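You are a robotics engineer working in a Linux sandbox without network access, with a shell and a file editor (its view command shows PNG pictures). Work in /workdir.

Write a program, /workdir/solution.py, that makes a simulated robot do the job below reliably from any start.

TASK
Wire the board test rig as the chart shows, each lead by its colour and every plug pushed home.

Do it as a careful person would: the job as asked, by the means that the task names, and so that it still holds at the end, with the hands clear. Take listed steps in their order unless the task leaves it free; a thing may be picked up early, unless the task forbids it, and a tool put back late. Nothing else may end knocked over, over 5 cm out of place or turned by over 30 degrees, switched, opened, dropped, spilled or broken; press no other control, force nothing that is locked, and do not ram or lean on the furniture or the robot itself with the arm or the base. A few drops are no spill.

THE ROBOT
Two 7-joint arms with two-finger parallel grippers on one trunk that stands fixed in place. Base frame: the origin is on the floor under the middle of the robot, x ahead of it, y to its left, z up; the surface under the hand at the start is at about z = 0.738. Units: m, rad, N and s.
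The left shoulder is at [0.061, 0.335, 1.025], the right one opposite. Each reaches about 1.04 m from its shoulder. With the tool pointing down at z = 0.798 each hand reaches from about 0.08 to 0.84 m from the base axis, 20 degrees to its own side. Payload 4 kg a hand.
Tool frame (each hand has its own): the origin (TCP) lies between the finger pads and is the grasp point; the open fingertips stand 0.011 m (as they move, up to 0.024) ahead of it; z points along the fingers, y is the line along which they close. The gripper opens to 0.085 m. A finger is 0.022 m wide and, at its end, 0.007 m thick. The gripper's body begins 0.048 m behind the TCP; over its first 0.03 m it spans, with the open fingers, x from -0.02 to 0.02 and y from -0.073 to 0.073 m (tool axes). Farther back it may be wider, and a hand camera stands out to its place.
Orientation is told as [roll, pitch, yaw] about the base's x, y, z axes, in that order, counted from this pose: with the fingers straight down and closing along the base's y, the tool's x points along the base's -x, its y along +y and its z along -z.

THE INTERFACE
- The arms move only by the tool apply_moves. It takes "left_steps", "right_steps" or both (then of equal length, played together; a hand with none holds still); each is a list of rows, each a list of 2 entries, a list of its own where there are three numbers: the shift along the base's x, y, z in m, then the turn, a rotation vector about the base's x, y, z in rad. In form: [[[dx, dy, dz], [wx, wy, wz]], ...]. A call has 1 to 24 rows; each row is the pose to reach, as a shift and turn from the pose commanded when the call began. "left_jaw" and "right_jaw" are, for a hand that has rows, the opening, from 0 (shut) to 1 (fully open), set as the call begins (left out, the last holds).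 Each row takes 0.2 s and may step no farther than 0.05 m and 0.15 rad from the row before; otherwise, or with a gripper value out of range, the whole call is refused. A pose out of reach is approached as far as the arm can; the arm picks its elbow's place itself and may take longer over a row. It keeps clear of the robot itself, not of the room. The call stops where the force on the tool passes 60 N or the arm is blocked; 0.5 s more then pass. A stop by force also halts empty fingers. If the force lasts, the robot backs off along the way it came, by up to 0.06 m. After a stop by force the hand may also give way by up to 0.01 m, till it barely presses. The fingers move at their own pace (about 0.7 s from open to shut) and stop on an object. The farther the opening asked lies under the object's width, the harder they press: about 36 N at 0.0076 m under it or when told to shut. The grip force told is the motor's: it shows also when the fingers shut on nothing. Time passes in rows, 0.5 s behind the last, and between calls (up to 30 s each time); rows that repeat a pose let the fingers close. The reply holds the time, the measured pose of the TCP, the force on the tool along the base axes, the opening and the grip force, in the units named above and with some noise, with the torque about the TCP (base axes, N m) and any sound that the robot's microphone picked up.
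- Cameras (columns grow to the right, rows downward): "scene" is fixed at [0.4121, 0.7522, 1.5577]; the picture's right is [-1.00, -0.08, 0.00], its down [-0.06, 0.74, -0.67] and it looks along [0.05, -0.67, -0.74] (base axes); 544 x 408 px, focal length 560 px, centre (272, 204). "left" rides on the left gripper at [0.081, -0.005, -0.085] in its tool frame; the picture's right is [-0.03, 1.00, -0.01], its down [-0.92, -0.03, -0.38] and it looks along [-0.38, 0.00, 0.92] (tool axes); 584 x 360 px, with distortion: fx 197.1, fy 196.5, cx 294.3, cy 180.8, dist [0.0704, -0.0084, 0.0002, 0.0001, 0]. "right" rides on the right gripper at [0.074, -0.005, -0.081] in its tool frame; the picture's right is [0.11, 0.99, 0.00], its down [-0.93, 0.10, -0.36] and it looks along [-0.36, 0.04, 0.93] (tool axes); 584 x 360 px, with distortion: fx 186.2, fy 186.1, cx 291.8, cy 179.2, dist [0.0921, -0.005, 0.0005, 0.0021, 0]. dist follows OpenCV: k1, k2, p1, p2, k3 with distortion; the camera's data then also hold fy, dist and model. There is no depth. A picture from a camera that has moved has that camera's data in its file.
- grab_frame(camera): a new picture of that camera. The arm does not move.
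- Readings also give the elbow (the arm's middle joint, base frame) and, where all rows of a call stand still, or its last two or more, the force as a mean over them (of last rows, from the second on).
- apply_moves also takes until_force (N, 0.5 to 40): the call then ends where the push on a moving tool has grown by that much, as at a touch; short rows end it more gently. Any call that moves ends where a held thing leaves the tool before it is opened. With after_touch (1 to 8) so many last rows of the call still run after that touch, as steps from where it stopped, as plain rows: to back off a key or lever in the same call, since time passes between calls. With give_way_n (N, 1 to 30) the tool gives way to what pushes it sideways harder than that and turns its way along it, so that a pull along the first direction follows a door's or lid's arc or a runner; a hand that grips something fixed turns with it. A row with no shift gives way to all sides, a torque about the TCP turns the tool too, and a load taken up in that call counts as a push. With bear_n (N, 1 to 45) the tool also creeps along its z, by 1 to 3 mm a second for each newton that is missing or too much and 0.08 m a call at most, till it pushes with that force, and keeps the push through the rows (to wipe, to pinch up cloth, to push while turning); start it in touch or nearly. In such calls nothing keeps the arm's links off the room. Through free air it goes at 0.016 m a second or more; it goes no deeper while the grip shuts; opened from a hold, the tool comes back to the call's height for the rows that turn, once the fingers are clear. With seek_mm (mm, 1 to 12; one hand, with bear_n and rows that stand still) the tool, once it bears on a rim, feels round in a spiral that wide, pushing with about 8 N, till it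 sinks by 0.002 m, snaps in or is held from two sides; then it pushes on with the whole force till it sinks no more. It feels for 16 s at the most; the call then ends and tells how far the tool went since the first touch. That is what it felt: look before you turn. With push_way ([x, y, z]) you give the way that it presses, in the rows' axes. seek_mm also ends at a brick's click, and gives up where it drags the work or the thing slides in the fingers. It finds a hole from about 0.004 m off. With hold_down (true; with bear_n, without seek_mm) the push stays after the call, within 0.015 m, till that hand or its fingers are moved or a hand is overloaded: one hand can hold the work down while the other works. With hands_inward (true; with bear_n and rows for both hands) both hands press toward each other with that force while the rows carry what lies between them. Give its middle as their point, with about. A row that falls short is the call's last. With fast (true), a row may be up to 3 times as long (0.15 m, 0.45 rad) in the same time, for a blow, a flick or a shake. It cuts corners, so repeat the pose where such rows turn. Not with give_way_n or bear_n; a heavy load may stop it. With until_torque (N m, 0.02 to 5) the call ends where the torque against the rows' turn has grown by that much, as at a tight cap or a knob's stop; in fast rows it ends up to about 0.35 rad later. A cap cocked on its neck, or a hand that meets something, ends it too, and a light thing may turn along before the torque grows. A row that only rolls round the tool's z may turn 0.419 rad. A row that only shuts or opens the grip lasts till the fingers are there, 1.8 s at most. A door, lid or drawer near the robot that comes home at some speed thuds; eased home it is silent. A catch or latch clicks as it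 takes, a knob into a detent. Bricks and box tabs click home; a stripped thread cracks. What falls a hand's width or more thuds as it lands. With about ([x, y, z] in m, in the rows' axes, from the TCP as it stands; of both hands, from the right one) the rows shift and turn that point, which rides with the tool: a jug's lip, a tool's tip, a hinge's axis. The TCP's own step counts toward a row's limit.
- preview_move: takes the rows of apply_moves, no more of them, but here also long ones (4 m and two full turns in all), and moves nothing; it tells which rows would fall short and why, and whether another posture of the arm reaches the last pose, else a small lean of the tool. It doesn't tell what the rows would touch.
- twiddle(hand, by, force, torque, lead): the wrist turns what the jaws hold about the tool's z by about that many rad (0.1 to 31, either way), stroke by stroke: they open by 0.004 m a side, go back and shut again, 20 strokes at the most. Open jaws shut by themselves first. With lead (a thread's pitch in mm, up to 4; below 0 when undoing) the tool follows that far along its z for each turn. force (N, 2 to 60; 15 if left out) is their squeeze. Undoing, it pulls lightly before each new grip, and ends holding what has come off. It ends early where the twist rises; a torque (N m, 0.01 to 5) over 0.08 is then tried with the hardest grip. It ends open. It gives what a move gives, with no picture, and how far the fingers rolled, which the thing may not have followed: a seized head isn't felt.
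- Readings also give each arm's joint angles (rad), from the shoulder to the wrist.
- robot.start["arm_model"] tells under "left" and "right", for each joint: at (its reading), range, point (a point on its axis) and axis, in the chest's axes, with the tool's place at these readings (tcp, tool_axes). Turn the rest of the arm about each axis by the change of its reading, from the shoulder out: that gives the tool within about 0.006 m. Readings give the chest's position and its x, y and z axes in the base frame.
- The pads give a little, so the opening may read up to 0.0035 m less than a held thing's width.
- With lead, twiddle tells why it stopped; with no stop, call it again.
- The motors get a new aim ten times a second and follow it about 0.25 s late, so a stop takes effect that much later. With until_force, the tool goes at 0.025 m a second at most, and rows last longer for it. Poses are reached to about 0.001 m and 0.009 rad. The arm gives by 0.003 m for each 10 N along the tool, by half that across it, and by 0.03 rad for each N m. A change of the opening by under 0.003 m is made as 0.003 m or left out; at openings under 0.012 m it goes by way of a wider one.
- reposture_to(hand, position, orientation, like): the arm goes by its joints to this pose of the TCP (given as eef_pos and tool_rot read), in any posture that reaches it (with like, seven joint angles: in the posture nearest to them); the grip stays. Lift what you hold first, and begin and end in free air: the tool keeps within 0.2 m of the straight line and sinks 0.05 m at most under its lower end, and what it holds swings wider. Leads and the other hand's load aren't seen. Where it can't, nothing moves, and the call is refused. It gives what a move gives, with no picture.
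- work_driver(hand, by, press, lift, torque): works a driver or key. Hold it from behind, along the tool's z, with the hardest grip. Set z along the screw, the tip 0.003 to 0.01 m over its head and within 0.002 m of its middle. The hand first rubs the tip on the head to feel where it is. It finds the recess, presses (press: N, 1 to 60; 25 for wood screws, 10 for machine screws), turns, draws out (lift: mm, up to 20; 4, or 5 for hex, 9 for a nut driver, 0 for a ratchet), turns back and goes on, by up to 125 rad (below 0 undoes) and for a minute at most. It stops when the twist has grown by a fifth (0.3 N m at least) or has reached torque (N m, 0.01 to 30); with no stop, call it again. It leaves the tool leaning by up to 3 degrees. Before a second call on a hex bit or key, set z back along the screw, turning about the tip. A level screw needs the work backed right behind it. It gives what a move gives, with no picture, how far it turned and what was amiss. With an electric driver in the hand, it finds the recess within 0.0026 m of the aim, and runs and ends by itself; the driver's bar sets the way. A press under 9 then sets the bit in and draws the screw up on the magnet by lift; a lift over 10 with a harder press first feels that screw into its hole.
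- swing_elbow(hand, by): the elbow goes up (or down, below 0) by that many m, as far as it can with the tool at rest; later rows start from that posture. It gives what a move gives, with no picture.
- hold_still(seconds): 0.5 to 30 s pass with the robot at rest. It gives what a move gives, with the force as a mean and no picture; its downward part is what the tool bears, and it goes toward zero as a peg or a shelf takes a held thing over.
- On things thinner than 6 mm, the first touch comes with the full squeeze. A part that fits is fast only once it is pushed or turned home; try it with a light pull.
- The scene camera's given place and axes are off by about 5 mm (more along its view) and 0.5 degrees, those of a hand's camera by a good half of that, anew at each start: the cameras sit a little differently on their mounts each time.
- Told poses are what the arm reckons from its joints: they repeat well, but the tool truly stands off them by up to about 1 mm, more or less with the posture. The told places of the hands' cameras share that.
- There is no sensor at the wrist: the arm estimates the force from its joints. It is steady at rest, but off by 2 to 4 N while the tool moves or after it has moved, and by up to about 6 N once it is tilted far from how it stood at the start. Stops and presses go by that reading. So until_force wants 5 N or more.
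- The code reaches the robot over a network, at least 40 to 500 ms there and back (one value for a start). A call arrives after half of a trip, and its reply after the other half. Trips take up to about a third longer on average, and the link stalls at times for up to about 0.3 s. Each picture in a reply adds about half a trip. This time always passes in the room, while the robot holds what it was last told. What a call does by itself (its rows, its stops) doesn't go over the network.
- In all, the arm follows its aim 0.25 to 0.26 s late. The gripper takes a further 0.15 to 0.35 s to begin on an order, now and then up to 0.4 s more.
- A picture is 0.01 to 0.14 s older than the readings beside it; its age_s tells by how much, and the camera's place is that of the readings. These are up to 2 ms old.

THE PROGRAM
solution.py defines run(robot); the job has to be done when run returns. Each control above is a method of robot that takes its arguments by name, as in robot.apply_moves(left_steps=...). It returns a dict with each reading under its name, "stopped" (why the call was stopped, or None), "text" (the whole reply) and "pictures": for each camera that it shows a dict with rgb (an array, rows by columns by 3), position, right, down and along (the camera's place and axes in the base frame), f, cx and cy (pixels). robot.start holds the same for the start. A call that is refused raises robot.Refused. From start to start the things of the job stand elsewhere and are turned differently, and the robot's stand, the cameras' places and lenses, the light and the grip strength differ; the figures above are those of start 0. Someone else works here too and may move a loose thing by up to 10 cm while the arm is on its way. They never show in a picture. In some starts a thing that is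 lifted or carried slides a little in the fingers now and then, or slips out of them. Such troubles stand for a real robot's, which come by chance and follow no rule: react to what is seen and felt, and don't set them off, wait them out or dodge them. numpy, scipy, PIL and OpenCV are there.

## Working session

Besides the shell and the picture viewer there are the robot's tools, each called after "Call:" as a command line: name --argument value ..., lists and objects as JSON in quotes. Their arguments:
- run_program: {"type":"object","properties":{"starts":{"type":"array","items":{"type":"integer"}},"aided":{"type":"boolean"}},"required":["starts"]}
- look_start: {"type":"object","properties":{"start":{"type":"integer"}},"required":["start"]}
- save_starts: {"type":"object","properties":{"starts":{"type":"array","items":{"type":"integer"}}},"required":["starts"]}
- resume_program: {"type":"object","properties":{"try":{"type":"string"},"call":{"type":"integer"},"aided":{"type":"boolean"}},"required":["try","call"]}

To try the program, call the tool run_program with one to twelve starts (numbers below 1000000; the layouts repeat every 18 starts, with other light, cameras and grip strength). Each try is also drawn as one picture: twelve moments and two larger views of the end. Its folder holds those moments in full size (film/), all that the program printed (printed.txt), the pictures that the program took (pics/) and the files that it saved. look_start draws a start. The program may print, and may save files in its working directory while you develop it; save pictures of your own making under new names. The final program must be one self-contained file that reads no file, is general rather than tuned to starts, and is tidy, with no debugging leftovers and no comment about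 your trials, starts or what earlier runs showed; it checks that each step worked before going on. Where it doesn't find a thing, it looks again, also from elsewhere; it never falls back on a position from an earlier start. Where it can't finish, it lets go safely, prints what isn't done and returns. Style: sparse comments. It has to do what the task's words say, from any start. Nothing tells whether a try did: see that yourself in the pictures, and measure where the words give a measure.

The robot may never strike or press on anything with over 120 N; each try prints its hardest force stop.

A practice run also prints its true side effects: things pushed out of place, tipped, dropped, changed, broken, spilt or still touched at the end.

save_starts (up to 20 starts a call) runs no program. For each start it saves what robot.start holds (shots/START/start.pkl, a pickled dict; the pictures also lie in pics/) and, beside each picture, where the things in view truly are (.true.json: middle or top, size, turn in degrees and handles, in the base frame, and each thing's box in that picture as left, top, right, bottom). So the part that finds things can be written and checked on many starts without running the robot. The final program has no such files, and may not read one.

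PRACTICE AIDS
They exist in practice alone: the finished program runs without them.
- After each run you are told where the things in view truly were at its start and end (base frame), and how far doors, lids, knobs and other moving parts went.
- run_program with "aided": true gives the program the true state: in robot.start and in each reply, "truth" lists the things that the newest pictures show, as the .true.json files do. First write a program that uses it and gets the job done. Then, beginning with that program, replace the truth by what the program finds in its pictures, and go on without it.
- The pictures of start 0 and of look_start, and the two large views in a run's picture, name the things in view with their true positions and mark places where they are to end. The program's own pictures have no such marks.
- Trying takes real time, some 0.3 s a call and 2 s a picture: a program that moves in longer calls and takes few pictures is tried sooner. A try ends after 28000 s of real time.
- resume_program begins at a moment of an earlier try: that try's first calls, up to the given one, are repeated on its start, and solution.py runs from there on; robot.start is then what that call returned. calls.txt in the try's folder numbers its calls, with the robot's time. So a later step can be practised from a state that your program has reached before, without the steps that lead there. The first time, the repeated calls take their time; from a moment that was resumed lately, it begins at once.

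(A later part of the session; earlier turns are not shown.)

```bash
cd /workdir && cat src/c_arm.py src/d_motion.py
```

```text
from b_room import *


def tool_axes(yaw, pitch=0.0):
    """Tool turned by yaw from the start pose, then leant; with pitch over 0 its camera is uppermost."""
    return rot_z(yaw) @ rot_y(pitch) @ DOWN


def turns(axis, angles):
    """Rotation matrices about one axis for many angles."""
    k = np.cross(np.eye(3), axis)
    angles = np.asarray(angles)[..., None, None]
    return np.eye(3) + np.sin(angles) * k + (1 - np.cos(angles)) * (k @ k)


class Arm:
    """Kinematics of one arm, for many postures at once."""

    def __init__(self, model, chest):
        self.limits = np.array(model["range"])
        self.points = np.array(model["point"] + [model["tcp"]]) + chest
        self.hinges = np.array([unit(a) for a in model["axis"]])
        self.tool = np.array(model["tool_axes"]).T
        points, hinges, tool = self.forward(-np.array([model["at"]]))
        self.points, self.hinges, self.tool = points[0], hinges[0], tool[0]
        self.signs = np.sign(self.hinges.sum(1))
        self.shoulder = self.points[1]
        self.upper, self.fore, self.hand = np.diff(self.points[1::2, 2])

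    def forward(self, q):
        """The joints' places and the TCP, the joints' axes, and the tool's axes."""
        turn = np.broadcast_to(np.eye(3), (len(q), 3, 3))
        points, hinges = [np.broadcast_to(self.points[0], (len(q), 3))], []
        for j in range(7):
            hinges.append(turn @ self.hinges[j])
            turn = turn @ turns(self.hinges[j], q[:, j])
            points.append(points[-1] + turn @ (self.points[j + 1] - self.points[j]))
        return np.stack(points, 1), np.stack(hinges, 1), turn @ self.tool

    def settle(self, q, pos, axes, rounds=4):
        """The nearest postures that reach the pose, and which of them got there."""
        for _ in range(rounds):
            points, hinges, tool = self.forward(q)
            twist = 0.5 * np.cross(tool, np.broadcast_to(axes, tool.shape), axis=1).sum(2)
            error = np.concatenate([pos - points[:, 7], 0.3 * twist], 1)
            jac = np.concatenate([np.cross(hinges, points[:, 7:] - points[:, :7]), 0.3 * hinges], 2)
            gram = jac.transpose(0, 2, 1) @ jac + 1e-4 * np.eye(6)
            q = q + np.clip((jac @ np.linalg.solve(gram, error[..., None]))[..., 0], -0.4, 0.4)
        return q, np.linalg.norm(error, axis=1) < 0.003

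    def inverse(self, pos, axes):
        """Postures within the joints' ranges that reach the pose, with the elbow all round."""
        span = pos - self.hand * axes[:, 2] - self.shoulder
        d = np.linalg.norm(span)
        along = (d * d + self.upper ** 2 - self.fore ** 2) / (2 * d)
        if not 0.24 < d < self.upper + self.fore - 0.004:
            return np.empty((0, 7))
        side = unit(np.cross(UP, span))
        swing = np.radians(np.arange(-105, 106, 15.0))[:, None]
        elbow = span / d * along + np.sqrt(self.upper ** 2 - along ** 2) * (
            np.cos(swing) * np.cross(span / d, side) + np.sin(swing) * side)
        elbow, flips = np.tile(elbow, (4, 1)), np.repeat([[1, 1, 1], [1, 1, -1], [-1, 1, 1], [-1, 1, -1]], len(swing), 0)
        turn, angles = np.broadcast_to(np.eye(3), (len(elbow), 3, 3)), []
        for link, flip in zip((elbow, span - elbow, np.broadcast_to(axes[:, 2], elbow.shape)), flips.T):
            x, y, z = np.einsum("nij,ni->jn", turn, link)
            angles += [np.arctan2(y * flip, x * flip), flip * np.arctan2(np.hypot(x, y), z)]
            turn = turn @ turns(UP, angles[-2]) @ turns([0, 1.0, 0], angles[-1])
        rest = turn.transpose(0, 2, 1) @ axes @ self.tool.T
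        q = np.column_stack(angles + [np.arctan2(rest[:, 1, 0], rest[:, 0, 0])]) * self.signs
        q, reached = self.settle(q[self.slack(q) > 0], pos, axes, 3)
        return q[reached & (self.slack(q) > 0.02)]

    def slack(self, q):
        return np.minimum(q - self.limits[:, 0], self.limits[:, 1] - q).min(-1)
from c_arm import *

FULL_OPENING = 0.085
FINGER_END, FINGER_HALF = 0.0237, 0.011
# Spheres (x, y, z, radius) that cover the hand behind its fingertips, in the tool's axes.
HAND_SPHERES = np.array([
    [0, 0.018, -0.012, 0.012], [0, -0.018, -0.012, 0.012], [0, 0.035, -0.045, 0.02], [0, -0.035, -0.045, 0.02],
    [0, 0.05, -0.075, 0.022], [0, -0.05, -0.075, 0.022], [0, 0, -0.05, 0.02], [0, 0, -0.095, 0.04],
    [0, 0, -0.135, 0.045], [0, 0, -0.185, 0.047], [0, 0, -0.245, 0.05], [0, 0, -0.31, 0.06],
    [0.084, 0, -0.097, 0.024], [0.055, 0.025, -0.16, 0.028], [0.055, -0.025, -0.16, 0.028], [-0.05, 0, -0.1, 0.022]])
ARM_RADII = np.concatenate([HAND_SPHERES[:, 3], [0.05, 0.05, 0.055, 0.075, 0.07, 0.065, 0.065, 0.07]])

Plan = namedtuple("Plan", "cost hand index path posture end way")


class Trouble(Exception):
    """A step did not work."""


def other(hand):
    return HANDS[1 - HANDS.index(hand)]


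def aim_axes(aim):
    """Tool axes of aims given as (x, y, z, yaw, pitch)."""
    aim = np.asarray(aim)
    return turns(UP, aim[..., 3]) @ turns([0, 1.0, 0], aim[..., 4]) @ DOWN


def aim_at(point, held, yaw, pitch):
    """The aim that brings a point given in the tool's axes to a point in the room."""
    return np.array([*(point - tool_axes(yaw, pitch) @ held), yaw, pitch])


def raised(aim, height):
    return np.asarray(aim) + [0, 0, height, 0, 0]


def box_distance(points, half):
    d = np.abs(points) - half
    return np.linalg.norm(np.maximum(d, 0), axis=-1) + np.minimum(d.max(-1), 0)


def spheres(points, tool):
    hand = points[:, 7, None] + HAND_SPHERES[:, :3] @ tool.transpose(0, 2, 1)
    share = np.array([0.25, 0.5, 0.75, 1])[:, None]
    links = [points[:, a, None] + (points[:, b] - points[:, a])[:, None] * share for a, b in ((5, 3), (3, 1))]
    return np.concatenate([hand] + links, 1)


class Room:
    """What the arms keep clear of. The bench's frame lies at its near right corner, the chart's at its foot."""

    def __init__(self, rig, bench, chart):
        self.rig, self.bench, self.chart = rig, bench, chart
        self.filled = {}

    def on_bench(self, points):
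        """How far points are inside the edges of the bench's top."""
        local = self.bench.local(points)[..., :2]
        return np.minimum(local, [BENCH_DEPTH, BENCH_WIDTH] - local).min(-1)

    def distance(self, points):
        rig = self.rig
        local = rig.local(points)
        gaps = [points[..., 2] - rig.table, box_distance(local + [0, 0, 0.05], [0.103, 0.173, 0.05])]
        for name in self.filled:
            gaps.append(box_distance(points - rig.socket(name), [0, 0, 0.035]) - 0.007)
        x, y, z = np.moveaxis(self.chart.local(points), -1, 0)
        face = z * np.sin(CHART_LEAN) - x * np.cos(CHART_LEAN)
        gaps.append(np.maximum.reduce([face, np.abs(y) - CHART_WIDTH / 2, z - 0.27]) - 0.012)
        gaps.append(self.bench.local(points)[..., 1] - 0.03)
        gaps.append(np.hypot(points[..., 0] + 0.03, points[..., 1]) - 0.06)
        return np.minimum.reduce(gaps)


class Body:
    """The robot's two arms: where they are aimed, and how they get elsewhere."""

    def __init__(self, robot, start):
        self.robot, self.state, self.room = robot, start, None
        self.arms = {h: Arm(start["arm_model"][h], start["chest position"]) for h in HANDS}
        self.mounts = {h: np.zeros(6) for h in HANDS}
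        self.told, self.aims, self.eyes = {}, {}, {}
        for hand in HANDS:
            self.resync(hand)
            view, (pos, axes) = View(start["pictures"][hand]), self.pose(hand)
            self.eyes[hand] = ((view.pos - pos) @ axes, view.axes[:, 2] @ axes)

    def pose(self, hand):
        turn = Rotation.from_euler("xyz", self.state[hand + "_tool_rot"]).as_matrix()
        return np.array(self.state[hand + "_eef_pos"]), turn @ DOWN

    def joints(self, hand):
        return np.array(self.state[hand + "_joint angles"])

    def width(self, hand):
        return self.state[hand + "_width"]

    def force(self, hand):
        return np.array(self.state[hand + "_wrist_force"])

    def resync(self, hand):
        pos, axes = self.told[hand] = self.pose(hand)
        yaw = np.arctan2(-axes[0, 1], axes[1, 1])
        self.aims[hand] = np.array([*pos, yaw, np.arctan2(axes[2, 0], -axes[2, 2])])

    def look(self, camera):
        view = View(self.robot.grab_frame(camera=camera)["pictures"][camera])
        if camera in HANDS:
            view = corrected(view, self.mounts[camera])
            view.tool, view.width = self.pose(camera), self.width(camera)
        return view

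    def move(self, hand, *aims, step=0.04, jaw=None, **options):
        """Goes straight from aim to aim; tells whether the hand got there unstopped."""
        rows, last = [], self.aims[hand]
        for aim in aims:
            d = np.asarray(aim) - last
            count = int(max(np.linalg.norm(d[:3]) / step, np.linalg.norm(d[3:]) / 0.13)) + 1
            rows += [last + d * (i + 1) / count for i in range(count)]
            last = rows[-1]
        if jaw is not None:
            options[hand + "_jaw"] = min(jaw / FULL_OPENING, 1.0)
        for chunk in np.array_split(rows, -(-len(rows) // 24)):
            pos, axes = self.told[hand]
            steps = [[(row[:3] - pos).tolist(), rotvec(aim_axes(row) @ axes.T).tolist()] for row in chunk]
            self.state = self.robot.apply_moves(**{hand + "_steps": steps}, **options)
            self.aims[hand], self.told[hand] = chunk[-1], (chunk[-1][:3], aim_axes(chunk[-1]))
            if self.state["stopped"] or "out of reach" in self.state["text"]:
                self.resync(hand)
                self.aims[hand][3] = chunk[-1][3] + wrap(self.aims[hand][3] - chunk[-1][3])
                return False
        return True

    def shift(self, hand, by, **options):
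        return self.move(hand, self.aims[hand] + [*by, 0, 0], **options)

    def grip(self, hand, opening):
        self.shift(hand, [0, 0, 0], jaw=opening)

    def risk(self, hand, q, rival=None):
        """A cost for each posture: small in the open, infinite where it would touch or pass a joint's end."""
        arm = self.arms[hand]
        points, _, tool = arm.forward(q)
        centres = spheres(points, tool)
        gaps = self.room.distance(centres) - ARM_RADII
        near_hand, near_arm = gaps[:, :16].min(1), gaps[:, 16:].min(1)
        if rival is not False:
            rival = self.joints(other(hand)) if rival is None else rival
            others = spheres(*self.arms[other(hand)].forward(rival[None])[::2])[0]
            squares = (centres ** 2).sum(-1)[..., None] + (others ** 2).sum(-1) - 2 * centres @ others.T
            apart = np.sqrt(np.abs(squares)) - ARM_RADII - ARM_RADII[:, None]
            near_arm = np.minimum(near_arm, apart.min((1, 2)) - 0.015)
        slack = arm.slack(q)
        cost = (np.maximum(1 - near_hand / 0.015, 0) + np.maximum(1 - near_arm / 0.04, 0)
                + np.maximum(1 - slack / 0.2, 0) + np.maximum(1 - q[:, 3] / 0.6, 0))
        return np.where((near_hand < 0) | (near_arm < 0) | (slack < 0), np.inf, cost)

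    def simulate(self, hand, q, paths, rival=None):
        """Where the arm's joints end up along each path of aims, the worst risk on it, and their travel."""
        arm, q = self.arms[hand], q.copy()
        worst, travel = np.zeros(len(q)), np.zeros(len(q))
        for begin, end in zip(paths.swapaxes(0, 1), paths.swapaxes(0, 1)[1:]):
            d = end - begin
            counts = (np.maximum(np.linalg.norm(d[:, :3], axis=1) / 0.04, np.linalg.norm(d[:, 3:], axis=1) / 0.2) + 1) // 1
            for i in range(1, int(counts.max()) + 1):
                live = np.flatnonzero(np.isfinite(worst) & (counts >= i))
                if not len(live):
                    break
                aims = begin[live] + d[live] * (i / counts[live, None])
                new, reached = arm.settle(q[live], aims[:, :3], aim_axes(aims))
                jump = np.abs(new - q[live]).max(1)
                cost = self.risk(hand, new, rival) + 4 * np.maximum(jump - 0.35, 0)
                worst[live] = np.maximum(worst[live], np.where(reached & (jump < 0.7), cost, np.inf))
                travel[live] += jump
                q[live] = new
        return q, worst, travel

    def approaches(self, hand, aim):
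        """Ways from the present aim to another: straight or over the top, turning either way round."""
        now, ways = self.aims[hand], []
        turn = wrap(aim[3] - now[3])
        for yaw in (now[3] + turn, now[3] + turn - np.copysign(2 * np.pi, turn)):
            end = np.array([*aim[:3], yaw, aim[4]])
            far = np.linalg.norm(end[:2] - now[:2]) > 0.06 or abs(yaw - now[3]) > 0.6
            height = self.room.rig.top + 0.13 if far else 0
            ways.append([now] + [raised(a, max(height - a[2], 0)) for a in (now, end)] + [end])
        return np.array(ways)

    def plan(self, hand, paths, costs, rival=None):
        """Ranks the postures from which the arm can follow one of the paths: (cost, index, posture, way there)."""
        arm, now = self.arms[hand], self.joints(hand)
        paths = np.array(paths, float)
        firsts, which = np.unique(paths[:, 0], axis=0, return_inverse=True)
        ways = np.concatenate([self.approaches(hand, aim) for aim in firsts])
        ends, risks, travels = self.simulate(hand, np.tile(now, (len(ways), 1)), ways, rival)
        options = []
        for k, aim in enumerate(firsts):
            starts = [(ends[i], ways[i], 0.5 * risks[i] + 0.08 * travels[i]) for i in (2 * k, 2 * k + 1)]
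            postures = arm.inverse(aim[:3], aim_axes(aim))
            starts += [(q, None, 0.5 + 0.5 * risk + 0.2 * np.abs(q - now).max())
                       for q, risk in zip(postures, self.risk(hand, postures, rival))]
            options += [(i, *start) for start in starts if np.isfinite(start[2]) for i in np.flatnonzero(which == k)]
        if not options:
            return []
        index, postures, ways, efforts = zip(*options)
        ends, risks, travels = self.simulate(hand, np.array(postures), paths[list(index)], rival)
        totals = np.take(costs, index) + efforts + risks + 0.05 * travels
        return [Plan(totals[i], hand, index[i], paths[index[i]], postures[i], ends[i], ways[i])
                for i in np.argsort(totals)[:40] if np.isfinite(totals[i])]

    def joint_route(self, hand, goal):
        """Postures to pass on the way to another, such that the hand stays high and clear."""
        arm, now = self.arms[hand], self.joints(hand)
        ends = arm.forward(np.array([now, goal]))[0][:, 7]
        rng = np.random.default_rng(0)
        vias = (now + goal) / 2 + rng.normal(size=(150, 7)) * np.linspace(0, 1, 150)[:, None] * [1, 0.6, 1, 0.6, 1, 1, 0.5]
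        share = np.linspace(0, 1, 13)[1:, None, None]
        q = np.concatenate([now + (vias - now) * share, vias + (goal - vias) * share])
        flat = q.reshape(-1, 7)
        points, _, tool = arm.forward(flat)
        from_ends = np.linalg.norm(points[:, 7, None] - ends, axis=-1)
        floor = np.minimum((ends[:, 2] - 0.012 + 0.5 * from_ends).min(1), self.room.rig.top + 0.12)
        wide = (points[:, 7, 2] < floor) | (points[:, 7, 0] < 0.2) | (np.abs(points[:, 5:, 1]).max(1) > 0.65)
        risks = np.where(wide, np.inf, self.risk(hand, flat)).reshape(q.shape[:2]).max(0)
        totals = risks + 0.3 * (np.abs(vias - now).max(1) + np.abs(goal - vias).max(1)) + np.linspace(0, 0.3, 150)
        best = totals.argmin()
        if not np.isfinite(totals[best]):
            return None
        track = np.concatenate([ends[:1], points[:, 7].reshape(len(q), -1, 3)[:, best]])
        stops = [0]
        while stops[-1] < len(q):
            a = stops[-1]
            b = len(q) if best == 0 or a >= len(share) else len(share)
            while b > a + 1 and (np.linalg.norm(track[a:b + 1] - np.linspace(track[a], track[b], b + 1 - a), axis=1).max() > 0.12
                                 or track[a:b + 1, 2].min() < min(track[a, 2], track[b, 2]) - 0.03):
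                b -= 1
            stops.append(b)
        return q[np.array(stops[1:]) - 1, best]

    def take_up(self, plan):
        """Brings the arm to a plan's first aim in the plan's posture."""
        hand, aim = plan.hand, plan.path[0]
        if plan.way is not None:
            if not self.move(hand, *plan.way[1:]):
                raise Trouble("the %s arm was stopped on its way" % hand)
        else:
            route = self.joint_route(hand, plan.posture)
            if route is None:
                return False
            points, _, tools = self.arms[hand].forward(route)
            points[-1, 7], tools[-1] = aim[:3], aim_axes(aim)
            for q, pos, axes in zip(route, points[:, 7], tools):
                try:
                    self.state = self.robot.reposture_to(
                        hand=hand, position=pos.tolist(), like=q.tolist(),
                        orientation=Rotation.from_matrix(axes @ DOWN).as_euler("xyz").tolist())
                except self.robot.Refused as refusal:
                    raise Trouble("the %s arm can't change its posture: %s" % (hand, refusal))
                self.resync(hand)
                if self.state["stopped"]:
                    raise Trouble("the %s arm was stopped on its way" % hand)
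        self.aims[hand], self.told[hand] = aim.copy(), (aim[:3], aim_axes(aim))
        return True

    def start_best(self, plans):
        for plan in sorted(plans, key=lambda plan: plan.cost):
            if self.take_up(plan):
                return plan
        raise Trouble("no arm can get there")

    def go(self, hand, aims, costs=None):
        """Goes to the best of several aims."""
        costs = np.zeros(len(aims)) if costs is None else costs
        return self.start_best(self.plan(hand, np.array(aims)[:, None], costs))

    def look_at(self, hand, point, distance, yaws, pitches):
        """A picture of a point; earlier yaws and pitches (degrees) are liked better."""
        eye, along = self.eyes[hand]
        aims = [aim_at(point, eye + distance * along, *np.radians([yaw, pitch])) for yaw in yaws for pitch in pitches]
        self.go(hand, aims, [0.25 * (i + j) for i in range(len(yaws)) for j in range(len(pitches))])
        return self.look(hand)
```

```bash
cd /workdir && cat src/e_plugs.py dev.py exp/dbg.py exp/ho.py exp/e4.py
```

```text
from d_motion import *

# Lengths of body and pin, width and height as it lies, and the pin's width (m).
Kind = namedtuple("Kind", "name body pin width height pin_width")
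BANANA = Kind("banana", 0.026, 0.017, 0.0096, 0.0096, 0.004)
BARREL = Kind("barrel", 0.026, 0.010, 0.0100, 0.0100, 0.0055)
USB_KINDS = [Kind("wide", 0.024, 0.009, 0.016, 0.0085, 0.012), Kind("wide", 0.024, 0.009, 0.0085, 0.016, 0.0045),
             Kind("slim", 0.022, 0.0065, 0.012, 0.0065, 0.0083), Kind("slim", 0.022, 0.0065, 0.0065, 0.012, 0.0025)]
# Each lead's log colour against the bench's wood.
TINTS = {"green": (-0.2, -0.7, -0.2), "blue": (-0.15, -0.37, -0.84), "black": (-0.6, -0.08, -0.22),
         "grey": (0.13, -0.11, -0.31), "red": (-0.15, 0.65, 0.1), "yellow": (0.03, 0.02, 0.6), "white": (0.42, -0.08, -0.25)}
TINT_WEIGHTS = np.float32([1, 3, 2])

# The middle of the body, the direction of the pin, and how well it matched.
Plug = namedtuple("Plug", "colour kind centre axis score")


def kinds_of(colour):
    return {"grey": [BARREL], "white": USB_KINDS}.get(colour, [BANANA])


def disc(radius):
    return cv2.getStructuringElement(cv2.MORPH_ELLIPSE, (2 * radius + 1, 2 * radius + 1))


class Ground:
    """What a picture shows of the bench's top, as contrast against the bare wood."""

    def __init__(self, view, room):
        self.view, rig, rays = view, room.rig, view.all_rays()
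        points = view.on_plane(rays, rig.table)
        chart = np.array([[0, -CHART_WIDTH / 2, 0], [CHART_DEPTH, CHART_WIDTH / 2, 0.02]])
        self.valid = (view.past_fingers(rays) & past_rig(view, rig, rays) & (room.on_bench(points) > 0.004)
                      & ~hits_box(room.chart, chart, view.pos, rays, 0.01) & (np.linalg.norm(points - view.pos, axis=-1) < 0.5))
        colour = log_colour(view.rgb)
        smooth = cv2.blur(colour, (3, 3))
        wood = np.median(smooth[self.valid], 0) if self.valid.any() else 0
        for weights, limit, size in (((0.4, 3, 2), 0.55, 41), (TINT_WEIGHTS, 0.33, 21)):
            odd = ~self.valid | (np.linalg.norm((smooth - wood) * np.float32(weights), axis=-1) > limit)
            bare = (1 - cv2.dilate(odd.astype(np.float32), disc(2)))[..., None]
            wood = (spread(smooth * bare, size) + 0.01 * wood) / (spread(bare, size)[..., None] + 0.01)
        self.contrast = (colour - wood) * TINT_WEIGHTS * self.valid[..., None]

    def sample(self, points):
        contrast, seen = self.view.sample(points, self.contrast)
        seen &= self.view.sample(points, self.valid.astype(np.float32))[0] > 0.99
        return contrast * seen[..., None], seen


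def spread(image, size):
    return cv2.blur(cv2.blur(image, (size, size)), (size, size))


def share_of(contrast, tint):
    """How much of each pixel has this tint."""
    tint = np.float32(tint)
    size = np.linalg.norm(tint)
    part = contrast @ tint / size ** 2
    stray = np.linalg.norm(contrast - part[..., None] * tint, axis=-1) / (0.25 + 0.45 * size * part.clip(0, 1))
    return (part.clip(0, 1.5) * np.exp(-stray ** 4)).astype(np.float32)


def outline(kind, along, across, slant=(0.0, 0.0)):
    """A plug's picture and the weight of each place in it, seen at a slant along and across it."""
    def ramp(x):
        return np.clip(0.5 + x / 0.002, 0, 1)

    boxy = kind.width != kind.height
    half = kind.width / 2 if not boxy else (kind.width * np.cos(slant[1]) + kind.height * abs(np.sin(slant[1]))) / 2
    across = np.abs(across)
    bulge = kind.height / 2 * abs(np.tan(slant[0])) * (1 if boxy else np.sqrt(np.clip(1 - (across / half) ** 2, 0, 1)))
    behind, ahead = -along - kind.body / 2, along - kind.body / 2
    body = ramp(half - across) * ramp(bulge - np.maximum(ahead, behind))
    tail = (along < 0) * ramp(0.0017 + 0.0012 * ramp(0.008 - behind) - across)
    pin = (along > 0) * ramp(kind.pin - ahead) * ramp(kind.pin_width / 2 - across)
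    weight = (across < half + 0.003) & (behind < 0.013) & (ahead < kind.pin + 0.004)
    weight &= (across < 0.006) | (np.maximum(behind, ahead) < 0.006)
    return np.maximum.reduce([body, tail, 0.2 * pin]).astype(np.float32), weight.astype(np.float32)


def likeness(image, shape, weight):
    """Correlation of a picture with a shape at every place; faint patterns count for little."""
    weight = weight / weight.sum()
    shape = shape - (shape * weight).sum()
    mean, square = cv2.filter2D(image, -1, weight), cv2.filter2D(image ** 2, -1, weight)
    return cv2.filter2D(image, -1, shape * weight) / np.sqrt((square - mean ** 2 + 0.01) * (shape ** 2 * weight).sum())


def heading(axis):
    return np.arctan2(axis[1], axis[0])


def spot_plugs(ground, colour, table):
    """Rough places of this colour's plugs in one picture."""
    step, found = 0.0015, []
    grid = plane_grid(np.array([*ground.view.pos[:2], table + 0.005]), 0.36, 0.36, step)
    share = share_of(ground.sample(grid)[0], TINTS[colour] * TINT_WEIGHTS)
    thick = cv2.GaussianBlur(cv2.erode(share, disc(1)), (0, 0), 2.5) - cv2.blur(share, (21, 21))
    peaks = np.argwhere((thick == cv2.dilate(thick, disc(4))) & (thick > 0.13))
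    offsets = np.mgrid[-24:25, -24:25].transpose(1, 2, 0) * step
    turns_tried = np.radians(np.arange(0, 360, 10.0))
    shapes = [(kind, turn, outline(kind, *(offsets @ rot_z(turn)[:2, :2]).transpose(2, 0, 1)))
              for kind in kinds_of(colour)[:3] for turn in turns_tried if len(peaks)]
    for i, j in sorted(peaks, key=lambda at: -thick[tuple(at)])[:5]:
        patch = cv2.getRectSubPix(share, (65, 65), (float(j), float(i)))
        scores = np.array([likeness(patch, *shape)[24:41, 24:41] for _, _, shape in shapes])
        for _ in range(2):
            k, a, b = np.unravel_index(scores.argmax(), scores.shape)
            kind, turn, _ = shapes[k]
            if scores[k, a, b] > 0.45:
                found.append(Plug(colour, kind, grid[i, j] + [(a - 8) * step, (b - 8) * step, 0], rot_z(turn)[:, 0], scores[k, a, b]))
            scores[:, np.abs((np.mgrid[:17, :17].transpose(1, 2, 0) - [a, b]) @ rot_z(turn)[:2, 1]) < 5] = 0
    return found


def match_plug(ground, plug, reach):
    """The plug moved and turned across the line of sight to where it matches the picture best."""
    step, ray = 0.0006, unit(plug.centre - ground.view.pos)
    across = unit(np.cross(ray, plug.axis))
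    slant = np.arcsin(np.clip([ray @ plug.axis, across[2]], -0.8, 0.8))
    a, b = np.mgrid[-60:61, -24:25] * step
    shape, weight = outline(plug.kind, a, b, slant)
    core = ground.sample(plug.centre + a[46:75, 21:28, None] * plug.axis + b[46:75, 21:28, None] * across)[0]
    tint, usual = np.median(core, (0, 1)) + 1e-6, TINTS[plug.colour] * TINT_WEIGHTS
    n = round(reach / step)
    a, b = np.mgrid[-60 - n:61 + n, -24 - n:25 + n] * step
    turns_tried, results = np.linspace(-0.15, 0.15, 7), []
    for turn in turns_tried:
        u, v = np.array([[np.cos(turn), np.sin(turn)], [-np.sin(turn), np.cos(turn)]]) @ [plug.axis, across]
        share = share_of(ground.sample(plug.centre + a[..., None] * u + b[..., None] * v)[0], tint)
        at, score = peak(likeness(share, shape, weight)[60:-60, 24:-24])
        results.append((score, plug.centre + (at - n) * step @ [u, v]))
    scores = np.array([score for score, _ in results])
    k = scores.argmax()
    turn = turns_tried[k]
    if 0 < k < 6 and scores[k - 1:k + 2].min() > 0:
        turn += 0.025 * (scores[k - 1] - scores[k + 1]) / min(scores[k - 1] - 2 * scores[k] + scores[k + 1], -1e-9)
    hue = np.arccos(np.clip(unit(tint) @ unit(usual), -1, 1))
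    depth = np.log(np.linalg.norm(tint) / np.linalg.norm(usual))
    return plug._replace(centre=results[k][1], axis=plug.axis * np.cos(turn) + across * np.sin(turn),
                         score=scores[k] - 0.6 * hue ** 2 - 0.35 * depth ** 2)


def laid_flat(view, plug, table):
    """The plug put back on the bench along the line of sight."""
    ends = view.on_plane(plug.centre + np.outer([-0.01, 0.01], plug.axis) - view.pos, table + plug.kind.height / 2)
    return plug._replace(centre=ends.mean(0), axis=unit(ends[1] - ends[0]))


def overlap(a, b):
    gap = b.centre - a.centre
    return abs(gap @ a.axis) < 0.02 and abs(np.cross(a.axis, gap)[2]) < 0.007


def find_plugs(grounds, colours, table):
    """The plugs that lie on the bench in these pictures, clearest first."""
    found, kept = [], []
    for ground in grounds:
        for colour in colours:
            for rough in spot_plugs(ground, colour, table):
                tries = [rough._replace(kind=kind, axis=sign * rough.axis) for kind in kinds_of(colour) for sign in (1, -1)]
                best = max((match_plug(ground, plug, 0.005) for plug in tries), key=lambda plug: plug.score)
                found.append(laid_flat(ground.view, best, table))
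    for plug in sorted(found, key=lambda plug: -plug.score):
        if plug.score > 0.5 and not any(overlap(known, plug) for known in kept):
            kept.append(plug)
    return kept
import sys; sys.path.insert(0,'/workdir/src')
from e_plugs import *
import pickle,time
np.set_printoptions(precision=4,suppress=True,linewidth=200)
D=np.radians
rp,M0=pickle.load(open('/workdir/cal0.pkl','rb')); RIG0=Rig(*rp)
def views(run):
    L=pickle.load(open(f'/workdir/runs/{run}/log.pkl','rb'))
    out=[]
    for l in L:
        (c,p),=l['pictures'].items()
        v=View(p); v=corrected(v,M0[c]) if c in M0 else v; v.l=l; out.append(v)
    return out
def patch(v,c,ex,ey,hx,hy,res=0.0002,tick=0.005):
    a=np.arange(-hx,hx,res); b=np.arange(-hy,hy,res)
    P=np.array(c)+a[None,:,None]*np.array(ex)+b[:,None,None]*np.array(ey)
    im=v.sample(P)[0][...,::-1].copy()
    for k in range(-int(hx/tick),int(hx/tick)+1):
        X=int((k*tick+hx)/res); cv2.line(im,(X,0),(X,8),(255,0,255)); cv2.putText(im,str(round(k*tick*1000)),(X-8,20),0,0.3,(255,255,255))
    for k in range(-int(hy/tick),int(hy/tick)+1):
        Y=int((k*tick+hy)/res); cv2.line(im,(0,Y),(8 if k else 16,Y),(255,0,255))
    return im
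def grid(ims,cols,out='/workdir/tmp/a.png'):
    H=max(i.shape[0] for i in ims);W=max(i.shape[1] for i in ims)
    ims=[cv2.copyMakeBorder(i,0,H-i.shape[0]+2,0,W-i.shape[1]+2,0) for i in ims]
    while len(ims)%cols: ims.append(np.zeros_like(ims[0]))
    cv2.imwrite(out,np.vstack([np.hstack(ims[i:i+cols]) for i in range(0,len(ims),cols)]))
def tri(obs):
    r=least_squares(lambda p:np.concatenate([v.project(p)-uv for v,uv in obs]),obs[0][0].pos+obs[0][0].rays(obs[0][1])*0.3)
    return r.x,np.abs(r.fun).max().round(1)
def start(s):
    st=pickle.load(open(f'/workdir/shots/{s}/start.pkl','rb')); return st,{c:View(p) for c,p in st['pictures'].items()}
def top(im): return np.ascontiguousarray(im[::-1,::-1,::-1] if im.ndim==3 else im[::-1,::-1])
def mk(cls,d):
    o=object.__new__(cls); o.__dict__.update(d); return o
def survey(s):
    rig,V,M=pickle.load(open(f'/workdir/tmp/sv{s}.pkl','rb')); return rig,V
SV=[19,20,21,22,23,24,25,34]
import json,glob
def truth(s):
    T={}
    for k in (s,s%18):
        for f in glob.glob(f'/workdir/shots/{k}/pics/*.true.json'):
            d=json.load(open(f)); d=d['things'] if isinstance(d,dict) else d
            for t in d:
                if 'plug' in t['name'] and not any(n==t['name'] and np.hypot(x-t['centre'][0],y-t['centre'][1])<0.005 for n,x,y in T): T[(t['name'],*t['centre'][:2])]=t
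    return list(T.values())
def draw(v,plugs,sc=1.5,im=None):
    im=cv2.resize(top(v.rgb if im is None else im),None,fx=sc,fy=sc,interpolation=cv2.INTER_CUBIC); H,W=v.rgb.shape[:2]
    f=lambda p:tuple((([W-1,H-1]-v.project(p)+0.5)*sc-0.5).round().astype(int))
    for p in plugs:
        a,b=p.centre-p.axis*p.kind.body/2,p.centre+p.axis*p.kind.body/2
        cv2.line(im,f(a),f(b),(255,0,255)); cv2.circle(im,f(b),2,(255,255,0),-1); cv2.putText(im,'%s %.2f'%(p.colour[:4] if p.colour!='white' else p.kind.name+str(round(p.kind.width*1000)),p.score),f(b+p.axis*0.02),0,0.4,(255,255,255))
    return im
import pickle,time
np.set_printoptions(precision=4,suppress=True,linewidth=200)
D=np.radians
class Spy:
    """Logs all calls."""
    def __init__(s,robot):
        s.r=robot; s.Refused=robot.Refused; s.calls=[]; s.start=dict(robot.start)
        if 'left_eef_pos' not in s.start: s.start.update(robot.hold_still(seconds=0.5))
        if 'arm_model' not in s.start: s.start['arm_model']=ARM_MODEL
    def __getattr__(s,name):
        def f(**kw):
            t=time.time(); r=getattr(s.r,name)(**kw); s.calls.append((name,kw,r,time.time()-t)); return r
        return f
    def save(s): pickle.dump(s.calls,open('calls.pkl','wb'))
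def show(b,h,tag='',name=None):
    st=b.state
    extra=[l for l in st['text'].split('\n') if not l.startswith(('left_','right_','left joints','right joints','chest','clock','hardest','stops so'))]
    T=[(t['centre'],t['yaw'],t['tilt']) for t in st.get('truth',[]) if name and name in t['name']]
    P,R=b.pose(h)
    print(len(b.robot.calls),tag,P,'e',((P-b.told[h][0])*1000).round(1),'p%.1f'%np.degrees(np.arctan2(R[2,0],-R[2,2])),'F',st[h+'_wrist_force'],'w',st[h+'_width'],*T[:1],*[e[:90] for e in extra])
def body0(robot):
    r=Spy(robot); b=Body(r,r.start)
    b.room=Room(Rig(0.53428,0.00199,0.7882,D(-6.04)),Frame(0.193,-0.576,0.7382,D(-13)),Frame(0.74,-0.043,0.7382,D(-13)))
    b.mounts={'left': np.array([ 0.74, -4.04, -2.85, -2.17,  2.48, -0.39])/1000, 'right': np.array([ 3.88,  0.28,  1.89, -3.07,  4.08,  0.54])/1000}
    return b
CORNER=np.array([-0.011,0,0.0237])
ARM_MODEL= {'left': {'at': [0.16319, 0.58678, -0.49742, 1.23971, 0.2721, 1.37881, 2.50088], 'range': [[-3.05433, 3.05433], [-2.19911, 2.19911], [-3.05433, 3.05433], [0.03491, 2.53073], [-3.05433, 3.05433], [-2.04204, 2.04204], [-3.05433, 3.05433]], 'point': [[0.06, 0.33, -0.1284], [0.0609, 0.3353, 0.0], [0.1769, 0.3227, 0.1752], [0.2884, 0.2986, 0.352], [0.4491, 0.1712, 0.3142], [0.5323, 0.1089, 0.2941], [0.5324, 0.1086, 0.1267]], 'axis': [[0.0, 0.0, -1.0], [0.1624, 0.9867, 0.0], [0.5464, -0.09, 0.8327], [0.5348, 0.8026, -0.2642], [0.7871, -0.5869, -0.1896], [0.5977, 0.8017, -0.0003], [0.0008, -0.001, -1.0]], 'slides': [False, False, False, False, False, False, False], 'tcp': [0.5325, 0.1084, -0.0154], 'tool_axes': [[-1.0, 0.0, -0.0008], [0.0, 1.0, -0.001], [0.0008, -0.001, -1.0]]}, 'right': {'at': [0.65939, 0.59027, 1.14843, 1.47131, -0.53896, 1.42506, -2.63911], 'range': [[-3.05433, 3.05433], [-2.19911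, 2.19911], [-3.05433, 3.05433], [0.03491, 2.53073], [-3.05433, 3.05433], [-2.04204, 2.04204], [-3.05433, 3.05433]], 'point': [[0.06, -0.33, -0.1284], [0.0633, -0.3342, 0.0], [0.1597, -0.2675, 0.1748], [0.2545, -0.1908, 0.3463], [0.4375, -0.2849, 0.313], [0.5295, -0.3352, 0.2977], [0.5297, -0.335, 0.1302]], 'axis': [[0.0, 0.0, 1.0], [-0.6127, 0.7903, 0.0], [-0.4398, -0.341, -0.8308], [0.3477, 0.7883, -0.5076], [-0.8676, 0.4758, 0.1445], [0.4809, 0.8768, 0.0003], [-0.0008, 0.0001, 1.0]], 'slides': [False, False, False, False, False, False, False], 'tcp': [0.5299, -0.3351, -0.0118], 'tool_axes': [[-1.0, -0.0008, -0.0008], [-0.0008, 1.0, -0.0001], [0.0008, -0.0001, -1.0]]}}
def pick(b,h,c,head,pin,half,name,meet,share=0.009):
    rig=b.room.rig; a=rot_z(D(head))[:,0]; yaw=D(head+180)
    nose=np.array(c)+a*(half-pin)
    held=np.array([share-FINGER_HALF,0,FINGER_END-(nose[2]-rig.table-0.0007)])
    p=aim_at(nose,held,yaw,0); my=D(90 if h=='right' else 270)
    paths=[]
    for k in (0,1):
        t=wrap(my-yaw); t-=k*np.copysign(2*np.pi,t)
        paths.append([raised(p,0.08),p,raised(p,0.15),aim_at(meet,held,yaw+t,D(-45))])
    plans=b.plan(h,paths,np.zeros(2)); print([(round(p.cost,2),p.index,p.way is None) for p in plans[:3]])
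    p=b.start_best(plans).path
    b.look(h)
    b.move(h,raised(p[1],0.015),jaw=0.028); b.move(h,p[1],step=0.005); b.grip(h,0); show(b,h,'grip',name)
    b.move(h,*p[2:]); show(b,h,'meet',name)
    return p[-1][3]
def take(b,g,meet,my,name,lean=0,out=0.011):
    h=other(g); held=np.array([0,0,FINGER_END+out])
    at=aim_at(meet,held,my,D(45+lean)); pre=aim_at(meet,held+[0,0,0.09],my,D(45+lean))
    b.go(h,[pre]); b.grip(h,0.03); b.look(h); b.look(g)
    b.move(h,aim_at(meet,held+[0,0,0.02],my,D(45+lean)),step=0.02); show(b,h,'near',name)
    b.move(h,at,step=0.005); show(b,h,'at',name); b.look(h); b.look(g)
    b.grip(h,0); show(b,h,'take',name); show(b,g,'giver',name)
    b.grip(g,0.03); show(b,h,'free',name)
    b.shift(g,-0.04*b.pose(g)[1][:,2]); show(b,h,'away',name); b.look(h); b.look(g)
    return held
def run(robot):
    r=Spy(robot); b=Body(r,r.start)
    score,rig=max((spot_rig(View(p)) for p in r.start['pictures'].values()),key=lambda t:t[0])
    b.room=Room(rig,Frame(0,-0.48,rig.table,0),Frame(rig.centre[0]+0.13,rig.centre[1],rig.table,0))
    print(score,rig.centre,rig.yaw)
    V=[]
    side={'left':1,'right':-1}
    def over(h,dx,yaws,pitches): V.append((h,b.look_at(h,rig.centre+[dx,side[h]*0.35,-0.05],0.27,yaws,pitches)))
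    try:
        for h in sorted(HANDS,key=lambda h:-abs(b.aims[h][1])): over(h,0,[0,20],[10,0,20])
        for h in HANDS:
            V.append((h,b.look_at(h,rig.centre+[0.04,0,0],0.25,[0,20],[-25,-15])))
            V.append((h,b.look_at(h,rig.centre,0.22,[85,60,110],[15,5])))
            V.append((h,b.look_at(h,rig.centre,0.2,[175,150,200],[25,35])))
            over(h,0,[180,160,200],[15,25,35])
    finally:
        pickle.dump((rig.__dict__,[(h,v.__dict__) for h,v in V]),open('views.pkl','wb'))
        print([(c[0][:5],round(c[3],1)) for c in r.calls])
```

View /workdir/start0/pics/000_scene.png

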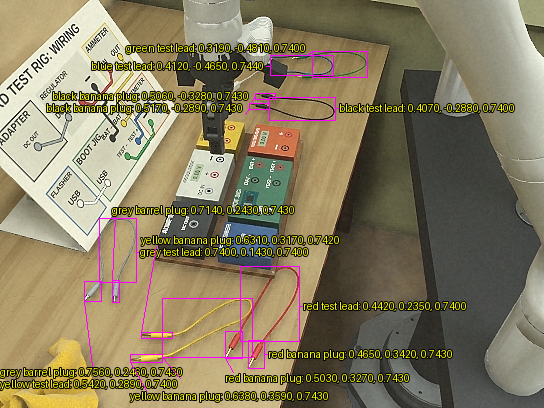

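```bash
cd /workdir && ls runs runs/016* runs/016*/pics runs/018* runs/018*/pics tmp | head -150; cat vw.py crop.py; cat exp/e3.py; cat t8.py
```

```text
runs:
002_start0
003_start0
004_start0
005_start0
006_start0
007_start0
008_start0
009_start0
010_start0
011_start0
012_start0
013_start0
014_start8
015_start0
016_start0
017_start0
018_start0
020_start19
020_start20
020_start21
020_start22
020_start23
020_start24
020_start25
020_start27
020_start32
020_start34
020_start8
020_start900000

runs/016_start0:
calls.pkl
calls.txt
film
film.png
pics
printed.txt
solution.py

runs/016_start0/pics:
000_left.json
000_left.png
000_right.json
000_right.png
000_scene.json
000_scene.png
005_right.json
005_right.png
014_left.json
014_left.png
015_right.json
015_right.png
019_left.json
019_left.png
020_right.json
020_right.png
025_left.json
025_left.png
026_right.json
026_right.png
031_left.json
031_left.png

runs/018_start0:
calls.pkl
calls.txt
film
film.png
pics
printed.txt
solution.py

runs/018_start0/pics:
000_left.json
000_left.png
000_right.json
000_right.png
000_scene.json
000_scene.png
005_right.json
005_right.png
016_left.json
016_left.png
017_right.json
017_right.png
021_left.json
021_left.png
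022_right.json
022_right.png
027_left.json
027_left.png
028_right.json
028_right.png
030_scene.json
030_scene.png
032_scene.json
032_scene.png
034_scene.json
034_scene.png
037_left.json
037_left.png
040_left.json
040_left.png
046_left.json
046_left.png
049_left.json
049_left.png
055_left.json
055_left.png
058_left.json
058_left.png

tmp:
a.png
left0.png
left1.png
right0.png
right1.png
scene0.png
scene1.png
scene2.png
sv19.pkl
sv20.pkl
sv21.pkl
sv22.pkl
sv23.pkl
sv24.pkl
sv25.pkl
sv34.pkl
import sys,cv2,numpy as np,glob
# usage: vw.py out cols scale files...
out,cols,sc=sys.argv[1],int(sys.argv[2]),float(sys.argv[3])
ims=[]
for f in sys.argv[4:]:
    im=cv2.imread(f)
    if 'left' in f or 'right' in f: im=im[::-1,::-1]
    im=cv2.resize(im,None,fx=sc,fy=sc,interpolation=cv2.INTER_CUBIC if sc>1 else cv2.INTER_AREA)
    cv2.putText(im,f.split('/')[-1][:-4],(3,12),0,0.45,(255,0,255),1)
    ims.append(im)
H=max(i.shape[0] for i in ims);W=max(i.shape[1] for i in ims)
ims=[cv2.copyMakeBorder(i,0,H-i.shape[0],0,W-i.shape[1],0) for i in ims]
while len(ims)%cols: ims.append(np.zeros_like(ims[0]))
cv2.imwrite(out,np.vstack([np.hstack(ims[i:i+cols]) for i in range(0,len(ims),cols)]))
import sys,cv2,numpy as np
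# crop.py out cols scale file:x,y,w,h ... (coordinates in the upright (180 deg turned) picture for hand cameras)
out,cols,sc=sys.argv[1],int(sys.argv[2]),float(sys.argv[3])
ims=[]
for a in sys.argv[4:]:
    f,b=a.split(':'); x,y,w,h=map(int,b.split(','))
    im=cv2.imread(f)
    if 'left' in f or 'right' in f: im=im[::-1,::-1]
    im=cv2.resize(im[y:y+h,x:x+w],None,fx=sc,fy=sc,interpolation=cv2.INTER_CUBIC)
    cv2.putText(im,f.split('/')[-1][:-4],(3,12),0,0.45,(255,0,255),1)
    ims.append(im)
H=max(i.shape[0] for i in ims);W=max(i.shape[1] for i in ims)
ims=[cv2.copyMakeBorder(i,0,H-i.shape[0],0,W-i.shape[1],0) for i in ims]
while len(ims)%cols: ims.append(np.zeros_like(ims[0]))
cv2.imwrite(out,np.vstack([np.hstack(ims[i:i+cols]) for i in range(0,len(ims),cols)]))
def pick(b,h,c,head,pin,half,name,meet,share=0.009):
    rig=b.room.rig; a=rot_z(D(head))[:,0]; yaw=D(head+180)
    nose=np.array(c)+a*(half-pin)
    held=np.array([share-FINGER_HALF,0,FINGER_END-(nose[2]-rig.table-0.0007)])
    p=aim_at(nose,held,yaw,0); my=D(90 if h=='right' else 270)
    paths=[]
    for k in (0,1):
        t=wrap(my-yaw); t-=k*np.copysign(2*np.pi,t)
        paths.append([raised(p,0.08),p,raised(p,0.15),aim_at(meet,held,yaw+t,D(-45))])
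    plans=b.plan(h,paths,np.zeros(2)); print([(round(p.cost,2),p.index,p.way is None) for p in plans[:3]])
    p=b.start_best(plans).path
    b.look(h)
    b.move(h,raised(p[1],0.015),jaw=0.028); b.move(h,p[1],step=0.005); b.grip(h,0); show(b,h,'grip',name)
    b.move(h,*p[2:]); show(b,h,'meet',name)
    return p[-1][3]
def take(b,g,meet,my,name,lean=0,out=0.011):
    h=other(g); held=np.array([0,0,FINGER_END+out])
    at=aim_at(meet,held,my,D(45+lean)); pre=aim_at(meet,held+[0,0,0.09],my,D(45+lean))
    b.go(h,[pre]); b.grip(h,0.03); b.look(h); b.look(g)
    b.move(h,aim_at(meet,held+[0,0,0.02],my,D(45+lean)),step=0.02); show(b,h,'near',name)
    b.move(h,at,step=0.005); show(b,h,'at',name); b.look(h); b.look(g)
    b.grip(h,0); show(b,h,'take',name); show(b,g,'giver',name)
    b.grip(g,0.03); show(b,h,'free',name)
    b.shift(g,-0.04*b.pose(g)[1][:,2]); show(b,h,'away',name); b.look(h); b.look(g)
    return held
def run(robot):
    b=body0(robot); N='black ban'
    b.go('left',[[0.45,0.2,1.0,D(90),D(45)]])
    meet=np.array([0.47,-0.12,0.97])
    my=pick(b,'right',[0.517,-0.289,0.7428],-14,0.017,0.0215,N,meet)
    held=take(b,'right',meet,my,N)
    b.shift('right',[0,-0.12,0.02])
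    h='left'; ins=aim_at(b.room.rig.socket('REGULATOR -'),held+[0,0,0.017],my,0)
    b.go(h,[raised(ins,0.05)]); b.move(h,raised(ins,0.004),step=0.02); show(b,h,'hover',N); b.look(h); print(b.room.rig.socket('REGULATOR -'))
    b.robot.save()
from dev import *
print({(t['name'].split()[1],tuple(t['size'])) for s in range(36) for t in truth(s)})
ims=[]
def pt(g,p,c=None):
    c=p.centre if c is None else c
    n=unit(np.cross(c-g.view.pos,p.axis)); im=patch(g.view,c,p.axis,n,0.036,0.014,0.0003,0.01)
    for k in (-1,1): X=int((0.036+k*p.kind.body/2)/0.0003); cv2.line(im,(X,70),(X,90),(0,255,0))
    return im
W=[]
for s in SV:
    rig,V=survey(s); room=Room(rig,rig.bench,rig.chart); T=truth(s)
    for i in (0,1,5,9):
        g=Ground(V[i],room)
        for p in find_plugs([g],['white'] if i in (1,9) else [],rig.table)[:2]:
            im=pt(g,p); cv2.putText(im,'%d %s%d %.2f'%(s,p.kind.name,p.kind.width*1000,p.score),(2,88),0,0.4,(255,0,255)); W.append(im)
        if s in (19,20):
            for p in find_plugs([g],['blue','black'] if i in (1,9) else ['grey','red'],rig.table)[:4]:
                c=p.centre+p.axis*p.kind.pin/2; m=min([np.array(x['centre']) for x in T],key=lambda x:np.linalg.norm(x-c))
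                ims.append(pt(g,p,m-p.axis*p.kind.pin/2))
grid(ims+W,8)
```

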